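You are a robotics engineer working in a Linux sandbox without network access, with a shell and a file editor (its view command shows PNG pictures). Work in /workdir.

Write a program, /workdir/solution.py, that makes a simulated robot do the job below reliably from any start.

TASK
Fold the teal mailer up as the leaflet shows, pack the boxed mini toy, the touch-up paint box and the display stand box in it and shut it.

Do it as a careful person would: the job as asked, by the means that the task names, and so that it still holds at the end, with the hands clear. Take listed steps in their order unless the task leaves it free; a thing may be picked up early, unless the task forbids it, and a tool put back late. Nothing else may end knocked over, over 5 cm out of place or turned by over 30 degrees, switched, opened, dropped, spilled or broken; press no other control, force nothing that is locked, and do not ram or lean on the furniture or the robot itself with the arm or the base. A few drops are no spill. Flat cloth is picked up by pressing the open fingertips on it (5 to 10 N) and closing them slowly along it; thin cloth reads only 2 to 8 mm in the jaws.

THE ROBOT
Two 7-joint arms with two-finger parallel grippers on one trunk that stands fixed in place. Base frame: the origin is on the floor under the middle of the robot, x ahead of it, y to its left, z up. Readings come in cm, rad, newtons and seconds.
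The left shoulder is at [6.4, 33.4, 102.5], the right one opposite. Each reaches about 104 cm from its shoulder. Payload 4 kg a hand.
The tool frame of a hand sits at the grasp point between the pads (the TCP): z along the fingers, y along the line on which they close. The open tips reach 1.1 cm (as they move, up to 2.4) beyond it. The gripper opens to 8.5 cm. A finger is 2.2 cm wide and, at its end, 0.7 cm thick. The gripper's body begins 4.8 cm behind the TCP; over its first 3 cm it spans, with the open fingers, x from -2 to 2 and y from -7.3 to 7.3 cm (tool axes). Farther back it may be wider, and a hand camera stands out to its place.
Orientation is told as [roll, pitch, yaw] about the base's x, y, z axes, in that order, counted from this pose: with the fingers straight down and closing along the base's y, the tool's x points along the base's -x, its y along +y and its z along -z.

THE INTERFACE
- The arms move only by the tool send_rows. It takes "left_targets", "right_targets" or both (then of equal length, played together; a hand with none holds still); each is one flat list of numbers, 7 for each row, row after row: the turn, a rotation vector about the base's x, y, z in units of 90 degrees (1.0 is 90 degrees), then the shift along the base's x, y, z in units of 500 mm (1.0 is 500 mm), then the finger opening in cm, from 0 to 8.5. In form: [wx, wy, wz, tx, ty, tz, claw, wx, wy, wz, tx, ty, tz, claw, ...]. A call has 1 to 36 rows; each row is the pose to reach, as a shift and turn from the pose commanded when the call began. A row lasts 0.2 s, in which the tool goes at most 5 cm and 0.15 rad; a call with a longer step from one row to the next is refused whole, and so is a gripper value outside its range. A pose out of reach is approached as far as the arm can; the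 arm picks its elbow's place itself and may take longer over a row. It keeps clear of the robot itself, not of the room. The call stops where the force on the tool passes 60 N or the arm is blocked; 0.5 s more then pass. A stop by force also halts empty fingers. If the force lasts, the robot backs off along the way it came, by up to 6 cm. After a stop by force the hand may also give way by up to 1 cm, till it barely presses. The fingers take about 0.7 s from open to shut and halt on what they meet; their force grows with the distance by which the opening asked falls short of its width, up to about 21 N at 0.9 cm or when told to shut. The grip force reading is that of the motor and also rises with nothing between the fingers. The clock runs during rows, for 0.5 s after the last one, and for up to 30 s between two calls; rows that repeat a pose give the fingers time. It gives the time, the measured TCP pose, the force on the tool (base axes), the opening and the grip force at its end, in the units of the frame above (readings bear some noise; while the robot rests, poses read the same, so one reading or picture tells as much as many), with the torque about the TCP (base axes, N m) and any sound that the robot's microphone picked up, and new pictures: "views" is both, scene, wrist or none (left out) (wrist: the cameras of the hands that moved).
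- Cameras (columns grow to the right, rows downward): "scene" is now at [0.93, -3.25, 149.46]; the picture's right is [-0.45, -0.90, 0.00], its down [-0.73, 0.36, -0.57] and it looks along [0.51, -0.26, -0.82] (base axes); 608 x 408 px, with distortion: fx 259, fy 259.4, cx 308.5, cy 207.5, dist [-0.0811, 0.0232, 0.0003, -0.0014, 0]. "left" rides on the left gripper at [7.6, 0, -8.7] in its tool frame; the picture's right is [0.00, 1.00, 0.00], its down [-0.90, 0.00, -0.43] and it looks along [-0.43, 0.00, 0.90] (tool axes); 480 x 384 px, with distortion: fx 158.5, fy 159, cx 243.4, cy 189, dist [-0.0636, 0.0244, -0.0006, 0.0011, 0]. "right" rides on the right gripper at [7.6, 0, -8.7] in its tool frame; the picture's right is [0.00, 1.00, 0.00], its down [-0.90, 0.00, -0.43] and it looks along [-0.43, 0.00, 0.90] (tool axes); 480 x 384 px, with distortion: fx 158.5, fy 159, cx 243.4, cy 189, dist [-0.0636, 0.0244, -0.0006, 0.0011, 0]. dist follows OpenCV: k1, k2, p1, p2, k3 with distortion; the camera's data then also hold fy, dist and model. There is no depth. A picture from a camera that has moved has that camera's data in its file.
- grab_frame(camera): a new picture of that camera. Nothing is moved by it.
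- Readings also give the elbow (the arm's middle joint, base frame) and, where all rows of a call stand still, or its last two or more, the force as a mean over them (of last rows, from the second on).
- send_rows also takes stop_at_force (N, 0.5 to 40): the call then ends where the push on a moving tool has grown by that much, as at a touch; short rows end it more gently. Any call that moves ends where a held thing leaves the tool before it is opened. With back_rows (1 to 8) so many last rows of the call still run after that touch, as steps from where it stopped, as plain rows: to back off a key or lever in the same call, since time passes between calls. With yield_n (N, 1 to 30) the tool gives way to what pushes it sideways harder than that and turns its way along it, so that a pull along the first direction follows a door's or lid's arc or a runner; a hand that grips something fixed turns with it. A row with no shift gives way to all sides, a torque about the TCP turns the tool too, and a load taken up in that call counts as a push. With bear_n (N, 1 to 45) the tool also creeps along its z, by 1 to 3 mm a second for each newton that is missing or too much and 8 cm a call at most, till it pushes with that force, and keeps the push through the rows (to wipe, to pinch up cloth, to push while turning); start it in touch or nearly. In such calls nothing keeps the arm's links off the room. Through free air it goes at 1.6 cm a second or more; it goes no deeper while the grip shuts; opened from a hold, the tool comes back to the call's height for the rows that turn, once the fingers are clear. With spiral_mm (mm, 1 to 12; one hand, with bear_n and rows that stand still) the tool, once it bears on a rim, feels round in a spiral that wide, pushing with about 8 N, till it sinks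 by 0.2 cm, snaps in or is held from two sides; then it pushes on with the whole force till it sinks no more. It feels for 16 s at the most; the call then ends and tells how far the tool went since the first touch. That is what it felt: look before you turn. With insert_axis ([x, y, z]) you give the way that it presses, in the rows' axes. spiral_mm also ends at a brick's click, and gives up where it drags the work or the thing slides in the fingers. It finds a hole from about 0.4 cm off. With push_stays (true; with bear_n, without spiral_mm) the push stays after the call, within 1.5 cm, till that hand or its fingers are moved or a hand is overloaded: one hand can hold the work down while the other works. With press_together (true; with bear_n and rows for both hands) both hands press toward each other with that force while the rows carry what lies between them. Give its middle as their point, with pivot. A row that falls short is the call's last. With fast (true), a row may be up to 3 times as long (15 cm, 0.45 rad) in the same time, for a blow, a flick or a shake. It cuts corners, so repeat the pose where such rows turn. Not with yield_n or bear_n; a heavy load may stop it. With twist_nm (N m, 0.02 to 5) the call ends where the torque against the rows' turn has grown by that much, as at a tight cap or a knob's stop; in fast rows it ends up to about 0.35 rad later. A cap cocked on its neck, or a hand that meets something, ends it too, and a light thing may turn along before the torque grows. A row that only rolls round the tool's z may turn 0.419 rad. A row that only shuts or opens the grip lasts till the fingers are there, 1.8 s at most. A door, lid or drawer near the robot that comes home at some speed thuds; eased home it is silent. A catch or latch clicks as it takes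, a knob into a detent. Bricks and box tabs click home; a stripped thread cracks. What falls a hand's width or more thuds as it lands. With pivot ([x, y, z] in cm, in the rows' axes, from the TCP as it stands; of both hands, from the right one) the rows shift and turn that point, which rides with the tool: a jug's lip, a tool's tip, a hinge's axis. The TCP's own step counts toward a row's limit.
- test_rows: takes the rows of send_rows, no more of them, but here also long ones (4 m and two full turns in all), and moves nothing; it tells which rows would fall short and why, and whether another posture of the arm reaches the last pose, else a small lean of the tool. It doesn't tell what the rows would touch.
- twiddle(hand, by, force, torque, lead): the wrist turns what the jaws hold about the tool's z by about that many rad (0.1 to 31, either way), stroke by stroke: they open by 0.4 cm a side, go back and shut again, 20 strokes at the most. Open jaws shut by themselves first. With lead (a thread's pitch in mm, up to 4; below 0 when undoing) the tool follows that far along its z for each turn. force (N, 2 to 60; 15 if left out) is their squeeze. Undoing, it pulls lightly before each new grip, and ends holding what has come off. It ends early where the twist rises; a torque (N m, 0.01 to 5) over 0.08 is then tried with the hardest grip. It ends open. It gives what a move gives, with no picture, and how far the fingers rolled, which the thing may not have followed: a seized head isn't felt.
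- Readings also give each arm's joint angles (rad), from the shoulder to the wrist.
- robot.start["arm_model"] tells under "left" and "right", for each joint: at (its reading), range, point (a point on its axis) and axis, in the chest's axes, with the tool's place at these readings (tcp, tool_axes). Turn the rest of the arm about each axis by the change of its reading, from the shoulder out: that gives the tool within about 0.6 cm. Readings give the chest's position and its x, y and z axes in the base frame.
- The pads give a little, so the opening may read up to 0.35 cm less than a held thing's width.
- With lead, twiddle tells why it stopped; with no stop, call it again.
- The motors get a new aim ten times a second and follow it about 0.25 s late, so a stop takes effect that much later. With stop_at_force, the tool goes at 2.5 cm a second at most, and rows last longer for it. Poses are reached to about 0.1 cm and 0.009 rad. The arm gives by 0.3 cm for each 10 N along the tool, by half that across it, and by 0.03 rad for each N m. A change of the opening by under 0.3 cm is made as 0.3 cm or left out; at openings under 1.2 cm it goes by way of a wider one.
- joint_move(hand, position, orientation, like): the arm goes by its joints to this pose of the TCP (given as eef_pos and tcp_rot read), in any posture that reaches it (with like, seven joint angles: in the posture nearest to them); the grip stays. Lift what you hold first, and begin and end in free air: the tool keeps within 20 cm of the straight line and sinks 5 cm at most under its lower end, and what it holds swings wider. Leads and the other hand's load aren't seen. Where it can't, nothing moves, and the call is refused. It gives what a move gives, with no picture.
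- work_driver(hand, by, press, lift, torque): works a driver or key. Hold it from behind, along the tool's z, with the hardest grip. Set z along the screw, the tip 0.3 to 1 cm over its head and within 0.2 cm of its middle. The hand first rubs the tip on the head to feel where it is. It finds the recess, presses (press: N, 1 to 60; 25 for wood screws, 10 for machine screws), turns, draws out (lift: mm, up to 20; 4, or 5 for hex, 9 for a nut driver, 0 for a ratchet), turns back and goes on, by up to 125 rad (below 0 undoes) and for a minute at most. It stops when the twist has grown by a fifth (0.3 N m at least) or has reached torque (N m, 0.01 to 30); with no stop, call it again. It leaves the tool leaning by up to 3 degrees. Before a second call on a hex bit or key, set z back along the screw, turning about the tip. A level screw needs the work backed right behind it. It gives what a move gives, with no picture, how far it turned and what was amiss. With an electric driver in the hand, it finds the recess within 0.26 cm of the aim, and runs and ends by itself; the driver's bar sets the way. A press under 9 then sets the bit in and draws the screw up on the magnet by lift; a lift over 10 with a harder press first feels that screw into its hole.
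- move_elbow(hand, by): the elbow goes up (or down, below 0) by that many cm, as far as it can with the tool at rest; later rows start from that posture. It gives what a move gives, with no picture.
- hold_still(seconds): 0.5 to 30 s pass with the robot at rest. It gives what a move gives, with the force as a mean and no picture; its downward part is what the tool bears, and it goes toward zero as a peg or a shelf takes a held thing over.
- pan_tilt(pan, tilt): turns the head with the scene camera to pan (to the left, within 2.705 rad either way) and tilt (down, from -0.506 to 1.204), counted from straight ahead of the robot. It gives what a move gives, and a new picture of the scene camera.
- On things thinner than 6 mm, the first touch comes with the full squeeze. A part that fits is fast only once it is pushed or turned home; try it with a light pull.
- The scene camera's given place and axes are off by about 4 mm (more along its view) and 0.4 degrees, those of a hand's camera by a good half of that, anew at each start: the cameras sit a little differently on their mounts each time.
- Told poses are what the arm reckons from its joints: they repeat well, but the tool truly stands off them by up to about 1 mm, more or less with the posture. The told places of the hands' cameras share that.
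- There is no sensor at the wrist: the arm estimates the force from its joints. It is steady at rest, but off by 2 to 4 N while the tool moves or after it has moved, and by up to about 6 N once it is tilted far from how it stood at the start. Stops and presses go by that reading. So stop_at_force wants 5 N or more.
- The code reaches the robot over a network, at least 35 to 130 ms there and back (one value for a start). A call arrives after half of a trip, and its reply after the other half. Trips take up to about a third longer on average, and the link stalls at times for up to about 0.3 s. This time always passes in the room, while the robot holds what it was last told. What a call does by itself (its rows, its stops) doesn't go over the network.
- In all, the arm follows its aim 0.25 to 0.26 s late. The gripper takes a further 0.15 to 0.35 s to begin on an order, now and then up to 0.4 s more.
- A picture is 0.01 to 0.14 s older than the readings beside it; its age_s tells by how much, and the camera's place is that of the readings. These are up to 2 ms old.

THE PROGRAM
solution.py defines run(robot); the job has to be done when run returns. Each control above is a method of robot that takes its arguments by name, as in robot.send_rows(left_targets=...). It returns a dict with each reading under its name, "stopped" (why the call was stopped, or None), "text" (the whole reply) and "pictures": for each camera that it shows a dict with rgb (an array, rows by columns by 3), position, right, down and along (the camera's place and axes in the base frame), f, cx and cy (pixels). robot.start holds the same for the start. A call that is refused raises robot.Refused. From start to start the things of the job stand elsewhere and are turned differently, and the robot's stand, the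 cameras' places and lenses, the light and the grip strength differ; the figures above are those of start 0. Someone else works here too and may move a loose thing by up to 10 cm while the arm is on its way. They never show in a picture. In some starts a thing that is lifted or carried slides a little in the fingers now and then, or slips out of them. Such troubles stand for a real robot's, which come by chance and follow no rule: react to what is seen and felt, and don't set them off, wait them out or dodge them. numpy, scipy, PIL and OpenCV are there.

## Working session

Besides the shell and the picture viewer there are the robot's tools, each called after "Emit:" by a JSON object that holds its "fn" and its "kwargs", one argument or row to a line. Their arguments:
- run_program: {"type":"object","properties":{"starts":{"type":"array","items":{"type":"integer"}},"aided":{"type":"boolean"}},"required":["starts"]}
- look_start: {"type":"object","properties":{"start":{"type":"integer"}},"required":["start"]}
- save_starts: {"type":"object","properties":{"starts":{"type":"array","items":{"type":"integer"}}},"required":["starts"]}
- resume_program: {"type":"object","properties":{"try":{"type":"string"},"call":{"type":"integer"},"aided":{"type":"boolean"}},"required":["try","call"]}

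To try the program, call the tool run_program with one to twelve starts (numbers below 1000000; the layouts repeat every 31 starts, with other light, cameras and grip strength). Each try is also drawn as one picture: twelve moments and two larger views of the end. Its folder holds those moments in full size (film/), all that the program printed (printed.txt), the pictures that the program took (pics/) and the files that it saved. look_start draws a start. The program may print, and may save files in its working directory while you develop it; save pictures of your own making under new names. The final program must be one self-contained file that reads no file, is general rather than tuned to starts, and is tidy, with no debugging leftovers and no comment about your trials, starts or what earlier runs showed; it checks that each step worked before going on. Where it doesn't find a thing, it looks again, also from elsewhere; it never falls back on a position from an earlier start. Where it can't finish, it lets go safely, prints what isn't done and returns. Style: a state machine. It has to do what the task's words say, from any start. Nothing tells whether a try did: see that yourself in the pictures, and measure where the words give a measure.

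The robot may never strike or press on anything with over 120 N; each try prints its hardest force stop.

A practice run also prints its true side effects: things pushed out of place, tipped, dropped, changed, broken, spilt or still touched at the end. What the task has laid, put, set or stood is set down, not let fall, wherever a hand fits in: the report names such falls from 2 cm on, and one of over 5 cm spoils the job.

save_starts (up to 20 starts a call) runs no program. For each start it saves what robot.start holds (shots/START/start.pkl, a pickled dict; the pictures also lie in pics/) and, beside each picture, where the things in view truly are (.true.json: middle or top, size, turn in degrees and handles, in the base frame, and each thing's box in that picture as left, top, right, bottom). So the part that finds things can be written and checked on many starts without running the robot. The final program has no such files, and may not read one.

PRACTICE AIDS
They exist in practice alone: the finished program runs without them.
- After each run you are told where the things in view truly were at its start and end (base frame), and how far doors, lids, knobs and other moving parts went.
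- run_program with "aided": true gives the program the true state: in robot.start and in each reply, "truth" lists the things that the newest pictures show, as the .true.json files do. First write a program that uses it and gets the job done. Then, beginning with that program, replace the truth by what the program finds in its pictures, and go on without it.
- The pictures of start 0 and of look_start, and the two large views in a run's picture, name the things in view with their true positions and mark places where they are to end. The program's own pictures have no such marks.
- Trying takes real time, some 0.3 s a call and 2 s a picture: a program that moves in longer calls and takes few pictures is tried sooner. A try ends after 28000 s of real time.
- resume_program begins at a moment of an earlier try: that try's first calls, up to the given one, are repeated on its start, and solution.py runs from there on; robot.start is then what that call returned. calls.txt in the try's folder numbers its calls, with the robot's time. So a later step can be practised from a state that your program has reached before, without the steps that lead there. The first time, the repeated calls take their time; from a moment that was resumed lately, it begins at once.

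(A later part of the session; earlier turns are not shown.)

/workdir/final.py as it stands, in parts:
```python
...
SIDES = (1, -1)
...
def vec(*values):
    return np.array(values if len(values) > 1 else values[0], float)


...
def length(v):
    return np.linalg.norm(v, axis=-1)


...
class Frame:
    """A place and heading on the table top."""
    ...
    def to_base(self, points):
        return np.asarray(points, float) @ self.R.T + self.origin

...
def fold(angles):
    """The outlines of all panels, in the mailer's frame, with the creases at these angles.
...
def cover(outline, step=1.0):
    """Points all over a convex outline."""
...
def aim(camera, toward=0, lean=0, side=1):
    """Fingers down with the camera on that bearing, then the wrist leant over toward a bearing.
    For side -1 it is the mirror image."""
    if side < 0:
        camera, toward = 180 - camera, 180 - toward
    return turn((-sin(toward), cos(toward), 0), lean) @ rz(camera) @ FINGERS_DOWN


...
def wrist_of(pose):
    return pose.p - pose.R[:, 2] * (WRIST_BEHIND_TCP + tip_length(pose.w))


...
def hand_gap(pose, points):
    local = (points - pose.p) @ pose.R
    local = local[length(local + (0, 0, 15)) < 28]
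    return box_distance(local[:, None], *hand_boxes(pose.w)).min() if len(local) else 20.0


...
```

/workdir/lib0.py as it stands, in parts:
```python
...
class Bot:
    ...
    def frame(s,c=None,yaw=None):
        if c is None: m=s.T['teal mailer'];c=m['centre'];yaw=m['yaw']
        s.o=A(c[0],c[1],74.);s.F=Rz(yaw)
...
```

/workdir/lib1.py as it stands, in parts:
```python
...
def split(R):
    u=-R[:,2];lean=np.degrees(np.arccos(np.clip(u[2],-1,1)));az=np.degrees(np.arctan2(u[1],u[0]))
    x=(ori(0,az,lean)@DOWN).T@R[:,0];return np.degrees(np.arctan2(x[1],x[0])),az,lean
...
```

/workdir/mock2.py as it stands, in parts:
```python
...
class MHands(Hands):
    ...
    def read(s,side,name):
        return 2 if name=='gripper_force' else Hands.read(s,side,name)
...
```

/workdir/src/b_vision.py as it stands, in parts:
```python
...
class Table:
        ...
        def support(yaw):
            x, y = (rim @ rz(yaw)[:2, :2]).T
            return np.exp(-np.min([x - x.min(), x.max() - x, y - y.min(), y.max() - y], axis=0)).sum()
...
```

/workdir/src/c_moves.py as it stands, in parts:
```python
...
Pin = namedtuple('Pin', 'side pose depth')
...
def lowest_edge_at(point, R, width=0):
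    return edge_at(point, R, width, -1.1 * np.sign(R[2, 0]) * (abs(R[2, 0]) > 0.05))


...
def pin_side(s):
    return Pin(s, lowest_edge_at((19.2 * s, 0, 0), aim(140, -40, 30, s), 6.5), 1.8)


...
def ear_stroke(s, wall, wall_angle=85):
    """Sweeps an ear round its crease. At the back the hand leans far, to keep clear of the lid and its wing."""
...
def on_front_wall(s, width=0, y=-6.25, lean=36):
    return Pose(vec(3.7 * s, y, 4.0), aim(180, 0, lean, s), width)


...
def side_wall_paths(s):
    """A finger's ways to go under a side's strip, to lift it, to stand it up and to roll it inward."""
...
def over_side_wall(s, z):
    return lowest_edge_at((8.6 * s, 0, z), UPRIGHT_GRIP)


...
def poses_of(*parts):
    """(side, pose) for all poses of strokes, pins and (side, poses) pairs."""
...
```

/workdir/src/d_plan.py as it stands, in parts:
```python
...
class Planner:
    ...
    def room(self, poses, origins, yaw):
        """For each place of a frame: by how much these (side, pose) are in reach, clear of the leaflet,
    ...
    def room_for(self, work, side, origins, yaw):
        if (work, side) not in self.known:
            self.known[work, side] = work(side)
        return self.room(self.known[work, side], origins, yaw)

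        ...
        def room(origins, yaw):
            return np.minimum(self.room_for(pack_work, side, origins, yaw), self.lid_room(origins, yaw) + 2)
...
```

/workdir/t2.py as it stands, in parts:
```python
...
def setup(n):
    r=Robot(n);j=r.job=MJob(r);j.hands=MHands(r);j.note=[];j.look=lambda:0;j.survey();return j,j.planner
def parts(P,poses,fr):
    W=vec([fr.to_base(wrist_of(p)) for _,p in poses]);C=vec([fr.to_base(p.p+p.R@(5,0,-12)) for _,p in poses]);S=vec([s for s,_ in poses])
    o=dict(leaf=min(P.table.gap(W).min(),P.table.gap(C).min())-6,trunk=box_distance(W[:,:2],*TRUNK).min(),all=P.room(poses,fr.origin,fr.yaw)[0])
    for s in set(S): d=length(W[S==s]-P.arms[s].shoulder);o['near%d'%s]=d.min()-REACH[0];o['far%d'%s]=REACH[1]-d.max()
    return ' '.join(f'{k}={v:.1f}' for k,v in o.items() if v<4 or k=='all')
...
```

```bash
cat /tmp/bash_jobs.1000/e61cab50390e/stdout /tmp/bash_jobs.1000/e61cab50390e/stderr | sed 's/calls [0-9]* rows [0-9]* //' | cut -c1-170
```

```text
0 cpu 34s park mini park paint NOPARK stand fetch stand [-4.  3.] park stand edge(55 -32 -29)r7.1 carry(52 -17 -74)r3.7/1.4 Ur Ul
1 cpu 25s park paint park stand edge(50 -3 -31)r6.9 carry(55 2 -76)r3.5/2.7
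2 cpu 26s park stand edge(56 -14 -53)r4.8 carry(55 -6 -78)r3.9/1.9
3 cpu 29s Ul park mini park paint edge(56 -14 -52)r5.2 carry(55 -6 -77)r3.5/1.8
4 cpu 26s park stand park paint edge(50 -17 -42)r4.6 carry(54 -12 -77)r3.5/2.4 Ur
5 cpu 26s NOPARK stand fetch stand [-5.  1.] park stand edge(45 -20 -84)r1.3 carry(54 -11 -79)r3.8/4.3
6 cpu 35s Ul park mini park stand park paint edge(55 -23 -38)r11.1 carry(54 -12 -78)r4.7/2.2 Ur
7 cpu 27s park mini park stand edge(59 -16 -62)r4.1 carry(56 -6 -77)r3.4/1.2
      r scenery wings>stand_by>travel -0.0; flap>stand_by>travel -0.0 +2
8 cpu 29s park paint park stand edge(46 -12 -75)r2.3 carry(54 -5 -75)r3.6/2.1
      r scenery flap>stand_by>travel -0.0; wings>stand_by>travel -0.0 +2
9 cpu 26s park stand edge(49 -9 -40)r3.3 carry(53 -6 -75)r3.0/3.2
      l scenery side_walls>roll>approach>travel -0.0 
10 cpu 28s edge(50 8 -102)r4.4 carry(54 7 -102)r6.1/3.7
11 cpu 47s park mini park stand edge(37 -51 -72)r4.7 carry(46 -32 -82)r3.2/3.8 Ur Ul
      hands work_place>bring_in_reach>carry_mailer>hold_front_wall>appro -0.8 
      l j7 ears>stroke -0.0 
      r j7 flap -0.0 
12 cpu 39s park stand Ur edge(33 -52 -80)r1.9 carry(42 -37 -85)r2.2/2.2 Ur Ul carry(48 -33 -85)r-2.4/2.7
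      hands work_place>bring_in_reach>carry_mailer>hold_front_wall>appro 0.4 
      l j7 ears>stroke -0.1 
      r j5 overhang>pin>approach>travel>make_way -0.0 
      r leaflet clear_the_way>shift_item>park>pick 0.4 
13 cpu 33s park paint NOPARK stand fetch stand [-3.  4.] park stand edge(53 -12 -44)r5.2 carry(55 -5 -74)r3.8/1.3
14 cpu 27s park paint edge(53 -19 -49)r4.8 carry(52 -10 -74)r3.3/2.4 Ul
15 cpu 33s park stand park paint edge(55 -6 -53)r4.3 carry(55 2 -78)r3.7/2.7
16 cpu 38s park stand park paint edge(51 -7 -21)r10.2 carry(56 1 -76)r3.5/1.5
17 cpu 42s park paint park stand edge(52 -4 -40)r5.9 carry(57 0 -75)r3.3/0.7 carry(54 3 -85)r1.5/3.7
18 cpu 40s park mini park paint edge(56 -3 -26)r11.2 carry(57 7 -76)r3.6/0.9 carry(56 11 -86)r0.6/4.0
19 cpu 63s park mini park paint NOPARK stand fetch stand [-2. -4.] park stand edge(58 25 -16)r3.4 carry(49 32 -61)r-6.9/-9.2 Ul carry(55 26 -71)r-18.4/-3.5 Ul
      l arm-leaflet ears>stroke -6.9; ears>stroke>approach>travel -6.3 +4
      l ik ears>stroke -6.7; flap -3.0 
      l j5 side_walls>stand_by>travel -0.1; pack>stand_by>travel -0.1 +2
      l leaflet ears>stroke -5.4; ears>stroke>approach>travel -5.2 +4
      r ik ears>stroke>approach>travel -21.6; ears>stroke -20.9 +2
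20 cpu 34s Ul edge(50 7 -81)r7.8 carry(55 5 -81)r4.1/3.6 Ul
21 cpu 34s edge(50 2 -72)r5.6 carry(55 -1 -77)r4.6/2.1
22 cpu 45s park mini park paint edge(54 -5 -50)r4.2 carry(56 -2 -75)r3.0/0.9 carry(56 7 -80)r0.1/3.5
23 cpu 46s park stand Ul park paint edge(59 -24 -63)r4.7 carry(52 -13 -73)r3.3/1.1 Ul
      r scenery wings>stand_by>travel -0.0; flap>stand_by>travel -0.0 +2
24 cpu 44s park paint park stand edge(54 -22 -34)r10.4 carry(53 -11 -74)r4.1/1.6 Ur Ul
25 cpu 40s park stand park paint edge(55 -14 -40)r9.4 carry(54 -4 -75)r3.8/2.1
26 cpu 50s park mini park paint park stand edge(52 -21 -29)r9.6 carry(54 -12 -74)r3.6/1.1 Ur Ul
27 cpu 38s park stand park paint edge(56 -6 -54)r4.1 carry(55 -1 -74)r3.1/1.2
      r scenery flap>stand_by>travel -0.0; wings>stand_by>travel -0.0 +2
28 cpu 49s park mini park stand park paint park stand edge(57 -14 -54)r4.8 carry(55 -5 -74)r3.8/1.3
      r scenery wings>stand_by>travel -0.0; flap>stand_by>travel -0.0 +2
29 cpu 37s park paint edge(55 -13 -49)r5.3 carry(54 -4 -74)r3.5/2.1
30 cpu 39s park stand edge(48 -9 -35)r4.6 carry(54 -4 -75)r3.8/2.1
      r scenery flap>stand_by>travel -0.0; wings>stand_by>travel -0.0 +2

real	9m50.767s
user	18m50.640s
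sys	0m2.744s
```

```bash
cd /workdir && cat > t6.py <<'E'
exec(open('t2.py').read().split("if __name__=='__main__':\n    j,P")[0])
def earb(s): return poses_of(ear_stroke(s,'back'),pin_side(-s))
def earf(s): return poses_of(ear_stroke(s,'front'),pin_side(-s))
def earg(s): return poses_of(ear_stroke(s,'back'),(-s,[on_front_wall(-s)]))
def roll_work(s): return poses_of((s,sum(side_wall_paths(s),[])+[over_side_wall(s,8)]),(-s,[on_front_wall(-s)]))
import sys
j,P=setup(int(sys.argv[1]));t=P.table;O=t.frame.to_base(list(product(np.arange(6,60,1),np.arange(5,38,1),[0])))
print('leaflet',t.leaflet.round())
base=list(product((-9.3,9.3),(-6.2,6.2)))
for work,rest in ((earb,[(19.8,0)]),(earf,[(19.8,0)]),(earg,[]),(roll_work,[(19.8,0)]),(roll_work,[])):
    o=[]
    for yaw in range(-170,21,5):
        r=np.min([P.room_for(work,-1,O,yaw),2*P.support(base+rest,O,yaw)-3],axis=0);o.append((r.max(),Frame(*O[r.argmax(),:2],yaw)))
    for part in (o[:15],o[15:]):
        r,fr=max(part,key=lambda x:x[0]);print(work.__name__,rest,'%.1f'%r,fr.origin[:2],fr.yaw,parts(P,work(-1),fr))
for work in (wing_work,flap_work,tuck_work):
  for s in SIDES:
    o=[]
    for yaw in range(-170,21,5):
        r=np.min([P.room_for(work,s,O,yaw),2*P.support(base,O,yaw)-2],axis=0);o.append((r.max(),Frame(*O[r.argmax(),:2],yaw)))
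    for part in (o[:15],o[15:]):
        r,fr=max(part,key=lambda x:x[0]);print(work.__name__,s,'%.1f'%r,fr.origin[:2],fr.yaw,end=' | ')
    print()
E
OMP_NUM_THREADS=1 python3 t6.py 19
```

```text
leaflet [[ 76.  63.  74.]
 [ 76.  72. 103.]
 [ 34.  63.  74.]
 [ 34.  72. 103.]]
earb [(19.8, 0)] -1.7 [40.3 30.2] -135 leaf=0.4 trunk=-1.7 all=-1.7 far-1=-1.1
earb [(19.8, 0)] -2.7 [58.3 30.2] -45 leaf=-1.8 all=-2.7 far1=-2.7 near-1=-2.6
earf [(19.8, 0)] 8.7 [55.3 40.2] -105 all=8.8
earf [(19.8, 0)] 10.1 [51.3 41.2] -70 all=10.1
earg [] 1.3 [37.3 29.2] -135 leaf=1.3 trunk=3.3 all=1.3 far-1=2.1
earg [] -1.5 [59.3 27.2] -50 leaf=-1.2 all=-1.5 far1=-1.5 near-1=-1.0
roll_work [(19.8, 0)] -1.0 [38.3 30.2] -135 leaf=1.3 all=-0.1 far-1=-0.1
roll_work [(19.8, 0)] -0.5 [51.3 33.2] -45 leaf=0.5 all=-0.5 far1=-0.5 near-1=-0.4
roll_work [] 1.2 [37.3 29.2] -135 leaf=2.3 trunk=3.3 all=1.2 far-1=1.2
roll_work [] 1.6 [54.3 29.2] -50 leaf=1.8 all=1.6 far1=1.6 near-1=2.0
wing_work 1 8.0 [64.3 31.2] -100 | wing_work 1 9.9 [46.3 32.2] -80 | 
wing_work -1 2.5 [36.3 29.2] -130 | wing_work -1 -1.5 [59.3 27.2] -50 | 
flap_work 1 5.5 [48.3 29.2] -100 | flap_work 1 6.4 [43.3 29.2] -90 | 
flap_work -1 8.2 [50.3 31.2] -100 | flap_work -1 8.4 [44.3 43.2] -90 | 
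tuck_work 1 0.4 [32.3 27.2] -100 | tuck_work 1 0.5 [31.3 26.2] -90 | 
tuck_work -1 10.0 [51.3 32.2] -100 | tuck_work -1 10.4 [52.3 33.2] -80 | 
```

```bash
cd /workdir && cat > t6b.py <<'E'
exec(open('t2.py').read().split("if __name__=='__main__':\n    j,P")[0])
j,P=setup(19);t=P.table;O=t.frame.to_base(list(product(np.arange(6,46,1),np.arange(5,26,1),[0])))
base=list(product((-9.3,9.3),(-6.2,6.2)))
for x,tw,ln in ((19.2,-40,30),(19.2,0,30),(19.2,-40,10),(17,-40,30),(17,-40,10),(17,0,30),(15,0,30)):
    pin=Pin(1,lowest_edge_at((x,0,0),aim(tw+180,tw,ln),6.5),1.8);W=poses_of(ear_stroke(-1,'back'),ear_stroke(-1,'front'),pin);o=[]
    tips=[(pin.pose.p+pin.pose.R@(1.1*a,3.6*b,0))[:2] for a in(-1,) for b in (1,-1)]
    for yaw in range(-160,-20,5):
        r=np.min([P.room(W,O,yaw),2*P.support(base+[(x+.6,0)],O,yaw)-3],axis=0);o.append((r.max(),Frame(*O[r.argmax(),:2],yaw)))
    r,fr=max(o,key=lambda x:x[0]);print(x,tw,ln,'%.1f'%r,fr.origin[:2],fr.yaw,parts(P,W,fr),vec(tips).ravel(),'gap',[round(hand_gap(pin.pose,np.vstack([cover(v) for k,v in fold(A).items() if v[:,2].max()>3])),1) for A in ({'back':85,'front':80},{'back':85,'front':80,('back ear',1):85,('front ear',1):85})])
print([round(length(fr.to_base(wrist_of(p))-P.arms[-1].shoulder),1) for p in ear_stroke(-1,'back').out], length(np.diff(P.arms[1].points[1::2],axis=0)))
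E
OMP_NUM_THREADS=1 python3 t6b.py
```

```text
19.2 -40 30 -1.7 [40.3 30.2] -135 leaf=0.4 trunk=-1.7 all=-1.7 far-1=-1.1 [21.5  2.8 16.9 -2.8] gap [np.float64(1.6), np.float64(4.8)]
19.2 0 30 -0.6 [39.3 31.2] -135 leaf=-0.6 trunk=1.8 all=-0.6 far-1=-0.5 [19.2  3.6 19.2 -3.6] gap [np.float64(3.4), np.float64(5.2)]
19.2 -40 10 -0.6 [39.3 31.2] -135 leaf=-0.6 all=-0.6 far-1=-0.5 [21.5  2.8 16.9 -2.8] gap [np.float64(0.2), np.float64(0.2)]
17 -40 30 -0.8 [40.3 29.2] -135 leaf=1.3 trunk=-0.1 all=-0.8 far-1=-0.8 [19.3  2.8 14.7 -2.8] gap [np.float64(0.1), np.float64(3.1)]
17 -40 10 0.4 [38.3 30.2] -135 leaf=0.4 all=0.4 far-1=0.8 [19.3  2.8 14.7 -2.8] gap [np.float64(0.1), np.float64(0.1)]
17 0 30 0.4 [38.3 30.2] -135 leaf=0.4 trunk=2.3 all=0.4 far-1=0.8 [17.   3.6 17.  -3.6] gap [np.float64(1.6), np.float64(4.7)]
15 0 30 1.3 [37.3 29.2] -135 leaf=1.3 trunk=2.8 all=1.3 far-1=2.1 [15.   3.6 15.  -3.6] gap [np.float64(0.1), np.float64(3.6)]
[np.float64(70.4), np.float64(67.2), np.float64(66.2), np.float64(65.6), np.float64(60.9), np.float64(54.1), np.float64(45.6), np.float64(36.9), np.float64(35.6), np.float64(34.6)] [42.1 31.4]
```

```bash
cd /workdir && ls && wc -l src/*.py
```

```text
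armdata.py
build.sh
ck.py
clr.py
des.py
dev.py
dev_tail.py
ed.py
exp.py
final.py
geo.py
jt.py
lay.py
lg.py
lib0.py
lib1.py
mall.sh
mk.sh
mock.py
mock2.py
mockjob.py
mv.py
ops.py
ops_v1.py
pc.py
pics
pn.py
res.py
runs
rv.py
sh.py
shots
smoke.py
solution.py
src
start0
t.py
t1.py
t2.py
t3.py
t4.py
t5.py
t6.py
t6b.py
t7.py
t8.py
t9.py
tmp
v.png
vt.py
vt2.py
vt3.py
vt4.py
vt5.py
x1.py
x2.py
x3.py
x_grip.py
   313 src/a_geom.py
   390 src/b_vision.py
   255 src/c_moves.py
   213 src/d_plan.py
   183 src/e_hands.py
   672 src/f_job.py
  2026 total
```

```bash
cd /workdir && cat src/d_plan.py
```

```text
# ---------------------------------------------------------------- planning

# Boxes around the blank, (half width, least y, greatest y), and around it and the fingers that fold it.
LOW_PARTS = ((23, -6.2, 6.2), (14.7, -12.4, 12.4))
FLAT_PARTS = LOW_PARTS + ((13.6, 0, 24), (7.7, 0, 30))
WORK_PARTS = LOW_PARTS + ((27, -1.5, 1.5), (17, -10, 12.4))
BOX_PARTS = ((14, -8, 10),)

ARMS_APART = 14
TRUNK = (-30, -24), (13, 24)

Grasp = namedtuple('Grasp', 'side pose width')


def footprint_gap(frames, parts, points):
    """For each point, its least distance from these parts of the mailer at any of these places."""
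    return np.min([box_distance(frame.from_base(points)[..., :2], (-x, y0), (x, y1))
                   for frame in frames for x, y0, y1 in parts], axis=0)


def way_between(start, end):
    return [start.toward(end, share) for share in np.linspace(0, 1, int(start.apart(end, 23) / 5) + 2)]


class Planner:
    """Chooses places for the mailer and the items, and the hands that work on them."""

    def __init__(self, arms, table):
        self.arms, self.table, self.known = arms, table, {}

    def room(self, poses, origins, yaw):
        """For each place of a frame: by how much these (side, pose) are in reach, clear of the leaflet,
        and away from under the other arm."""
        R, origins = rz(yaw), np.atleast_2d(origins)[:, None]
        wrists = vec([wrist_of(pose) for _, pose in poses]) @ R.T + origins
        cameras = vec([pose.p + pose.R @ (5, 0, -12) for _, pose in poses]) @ R.T + origins
        sides = vec([side for side, _ in poses])
        rooms = [self.table.gap(wrists) - 6, self.table.gap(cameras) - 6, box_distance(wrists[..., :2], *TRUNK)]
        for s in set(sides):
            arm, own = self.arms[s], wrists[:, sides == s]
            span, other = (own.mean(axis=1, keepdims=True) - arm.shoulder)[..., :2], (wrists[:, sides != s] - arm.shoulder)[..., :2]
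            share = np.clip((other * span).sum(axis=-1) / length(span) ** 2, 0, 1)
            rooms += [arm.margin(own), (length(other - share[..., None] * span) - ARMS_APART) / 2]
        return np.hstack(rooms).min(axis=1)

    def room_for(self, work, side, origins, yaw):
        if (work, side) not in self.known:
            self.known[work, side] = work(side)
        return self.room(self.known[work, side], origins, yaw)

    def either(self, work, origins, yaw):
        return np.maximum(*(self.room_for(work, s, origins, yaw) for s in SIDES))

    def best_side(self, work, frame):
        return max(SIDES, key=lambda s: self.room_for(work, s, frame.origin, frame.yaw)[0])

    def support(self, points, origins, yaw):
        points = np.c_[points, np.zeros(len(points))] @ rz(yaw).T + np.atleast_2d(origins)[:, None]
        return self.table.inside(points).min(axis=1)

    def wall_room(self, origins, yaw):
        resting = list(product((-9.3, 9.3), (-6.2, 6.2))) + [(-19.8, 0), (19.8, 0)]
        return np.min([self.room_for(wall_work, 0, origins, yaw), self.either(back_work, origins, yaw),
                       2 * self.support(resting, origins, yaw) - 3], axis=0)

    def lid_room(self, origins, yaw):
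        resting = list(product((-9.3, 9.3), (-6.2, 6.2)))
        return np.min([self.room_for(wing_work, s, origins, yaw) for s in SIDES]
                      + [self.either(work, origins, yaw) for work in (flap_work, tuck_work)]
                      + [2 * self.support(resting, origins, yaw) - 2], axis=0)

    def packing_place(self, start, side, items):
        """A place for the box where this hand can reach into it, and where there is room to shut it if that can be."""
        def room(origins, yaw):
            return np.minimum(self.room_for(pack_work, side, origins, yaw), self.lid_room(origins, yaw) + 2)
        return self.work_place(start, room, [(corners, 6) for corners in items], BOX_PARTS, BOX_PARTS)

    def work_place(self, start, room, items, moving=LOW_PARTS, working=WORK_PARTS):
        """The place on the table with the best room that is near the start and disturbs few items."""
        table, ranked = self.table, []
        grid = list(product(np.arange(12, table.width - 11, 2), np.arange(7, 32, 2), [0]))
        origins = table.frame.to_base(grid)
        for yaw in start.yaw + np.arange(-110, 111, 5):
            if abs(wrap(yaw - table.frame.yaw)) < 80:
                score = np.minimum(room(origins, yaw), 4) - 0.04 * length(origins - start.origin) - 0.02 * abs(yaw - start.yaw)
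                ranked += [(score[i], Frame(*origins[i, :2], yaw)) for i in np.argsort(-score)[:25]]
        ranked = sorted(ranked, key=lambda entry: -entry[0])[:120]

        def upset(place):
            return sum(cost for corners, cost in items if 1 > min(
                footprint_gap(way_between(start, place), moving, corners).min(), footprint_gap([place], working, corners).min()))
        return max(ranked, key=lambda entry: entry[0] - upset(entry[1]))[1]

    def short_of_edge(self, frame, side):
        """How much farther the blank has to stick out over the table's front for a finger to get under it."""
        return self.table.frame.from_base(frame.to_base([(5 * side + dx, -9.8, 0) for dx in (-1.5, 1.5)]))[:, 1].max()

    def edge_place(self, start, items, enough=4):
        """Where along the table's front the blank is to overhang, and the hand that goes under it.
        The blank is turned only where the arms have no room otherwise."""
        options = []
        for swing in (0, 10, -10, 20, -20, 30, -30):
            turned = start.moved(0, 0, swing)
            for side, slide in product(SIDES, np.arange(-30, 31, 2)):
                short = self.short_of_edge(turned, side)
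                shift = self.table.frame.R @ (slide, np.clip(0, -short - 3, -short - 0.6), 0)
                frame = Frame(start.x + shift[0], start.y + shift[1], turned.yaw)
                room = min(self.room_for(front_work, side, frame.origin, frame.yaw)[0],
                           self.support([(-3.7 * side, 3.7), (-4 * side, 10.2), (0, 20)], frame.origin, frame.yaw)[0] - 1.2)
                upset = sum(footprint_gap(way_between(start, frame)[1:], FLAT_PARTS, c).min() < 0.5 for c in items)
                options.append((min(room, enough) - 0.1 * length(shift) - 0.03 * abs(swing) - upset, room, frame, side))
            _, room, frame, side = max(options, key=lambda option: option[0])
            if room > (0.5 if swing == 0 else 0.7 * enough):
                break
        return frame, side

    def look_pose(self, side, frame, scenery):
        """A pose beside the mailer from which the hand's camera sees it and the head's view stays free."""
        beside = bearing(frame.origin) - 100 * side

        def at(way):
            return Pose(frame.origin + vec(22 * cos(way), 22 * sin(way), 17), aim(way + 180, way, 38), 0)

        def score(way):
            room = min(self.room([(side, at(way))], (0, 0, 0), 0)[0], hand_gap(at(way), scenery), 5)
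            return room - 0.06 * abs(way - beside)
        return at(max(beside + np.arange(-60, 61, 6), key=score))

    def aside(self, side, points):
        """A pose near a hand's own shoulder that keeps clear of these points."""
        poses = [Pose(vec(x, -side * y, TABLE_Z + 27), aim(side * 45), 0) for x, y in ((38, 36), (33, 42), (30, 50))]
        return max(poses, key=lambda pose: min(hand_gap(pose, points), 8))

    def grasps(self, item, leans, scenery, headings=(90, 270)):
        """The ways to take an item, in its own frame, that are in reach and clear: (room, grasp), best first."""
        options = []
        for side, heading, lean, spare in product(SIDES, headings, leans, (2.2, 1.2)):
            width = item.size[0] if heading % 180 else item.size[1]
            low = max(0.3 + 1.1 * sin(lean), item.size[2] - 1.3)
            pose = Pose(vec(0, 0, low), aim(heading, heading + 180, lean), min(8.5, width + spare))
            room = self.hand_room(side, item.frame.place(pose))
            if room > 0:
                room = min(room, 4 * self.clearance(side, item.frame.place(pose), scenery), 3)
                penalty = (0.5 * (width > item.size[0]) - 0.4 * spare + lean / 100
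                           + length(item.frame.origin - self.arms[side].shoulder) / 12)
                options.append((room - penalty, room, Grasp(side, pose, width)))
        return [option[1:] for option in sorted(options, key=lambda option: -option[0]) if option[1] > 0]

    def clearance(self, side, pose, scenery):
        return min(hand_gap(pose, scenery), self.table.gap(hand_points(pose)).min(),
                   self.arms[side].forearm_gap(pose, scenery) / 4)

    def hand_room(self, side, pose):
        """The room of one pose in the base frame; the camera must not point at the arm's own shoulder."""
        home = bearing(self.arms[side].shoulder - wrist_of(pose))
        return min(self.room([(side, pose)], (0, 0, 0), 0)[0], (abs(wrap(unaim(pose.R)[0] - home)) - 35) / 5)

    def packing_grasps(self, item, scenery):
        """The ways to take an item so that it can go straight into the mailer: (room, grasp), best first."""
        return self.grasps(item, (22,), scenery)

    def packing_room(self, item, scenery):
        return max([-1] + [room for room, _ in self.packing_grasps(item, scenery)])

    def fetching(self, item, scenery):
        """Fingertips on a far item's top, in its own frame, and a place nearer the shoulder to draw it to; or None."""
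        side = min(SIDES, key=lambda s: length(item.frame.origin - self.arms[s].shoulder))
        shoulder = item.frame.from_base(self.arms[side].shoulder)
        home, top = bearing(shoulder), (0, 0, item.size[2] - 2 * HALF_CARD)

        def room(pose, frame=item.frame):
            return min(self.hand_room(side, frame.place(pose)), 4 * self.clearance(side, frame.place(pose), scenery), 2)

        def worth(place):
            points = place.to_base(cover(item_corners(item.size)[[0, 2, 6, 4]], 3))
            free = min(length(points[:, None, :2] - scenery[:, :2]).min() - 1, self.table.inside(points).min(),
                       self.table.gap(points).min(), room(pose, place))
            return 4 * min(free, 1.5) + item.frame.from_base(place.origin) @ (cos(home), sin(home), 0)
        pose = max((lowest_edge_at(top, aim(home + off + 180, home + off, lean))
                    for off in (0, 25, -25) for lean in (30, 42, 55)), key=room)
        place = max((item.frame.moved(far * cos(home + off), far * sin(home + off))
                     for far in (2.5, 5) for off in range(-60, 61, 20)), key=worth)
        return (Pin(side, pose, 0.5), place) if length(shoulder[:2]) > 70 and room(pose) > 0 and worth(place) > 3 else None

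    def parking(self, item, others, keep_out, scenery, later):
        """(grasp, place) to set an item down out of the way, where it can be packed from later; or None.
        The scenery is what stands about now, 'later' what will when the item is packed."""
        table, corners = self.table, cover(item_corners(item.size)[[0, 2, 6, 4]], 3)
        spots = table.frame.to_base(list(product(np.arange(3, table.width, 2), np.arange(3, table.depth, 2), [0])))

        def free(points):
            return np.min([keep_out(points), table.inside(points), table.gap(points)]
                          + [length(points - other.frame.origin) - 5 for other in others], axis=0)
        space = free(spots) - 3
        order = [i for i in np.argsort(0.08 * length(spots - item.frame.origin) - np.minimum(space, 2.5)) if space[i] > -1]
        options, grasps = [], self.grasps(item, (0, 22, 32, 40, 48), scenery, range(0, 360, 90))
        for side in SIDES:
            shoulder = self.arms[side].shoulder
            near = [spots[i] for i in order if length((spots[i] - shoulder)[:2]) < 78]
            for room, grasp in [option for option in grasps if option[1].side == side][:2]:
                found = []
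                for spot, offset in product(near[:60:2], (0, -35, 35, -70, 70, 110, -110)):
                    place = Frame(*spot[:2], bearing(spot - shoulder) + offset - unaim(grasp.pose.R)[0])
                    pose = place.place(grasp.pose)
                    fit = min(self.hand_room(side, pose), free(place.to_base(corners)).min(), 3)
                    if fit > max([0] + found):
                        fit = min(fit, 4 * self.clearance(side, pose, scenery), self.packing_room(item._replace(frame=place), later))
                        found.append(fit)
                        options.append((min(fit, 2) + room / 2 - length(spot - item.frame.origin) / 20, fit, grasp, place))
        return max((option for option in options if option[1] > 0.5), key=lambda option: option[0], default=(None,) * 4)[2:]
```

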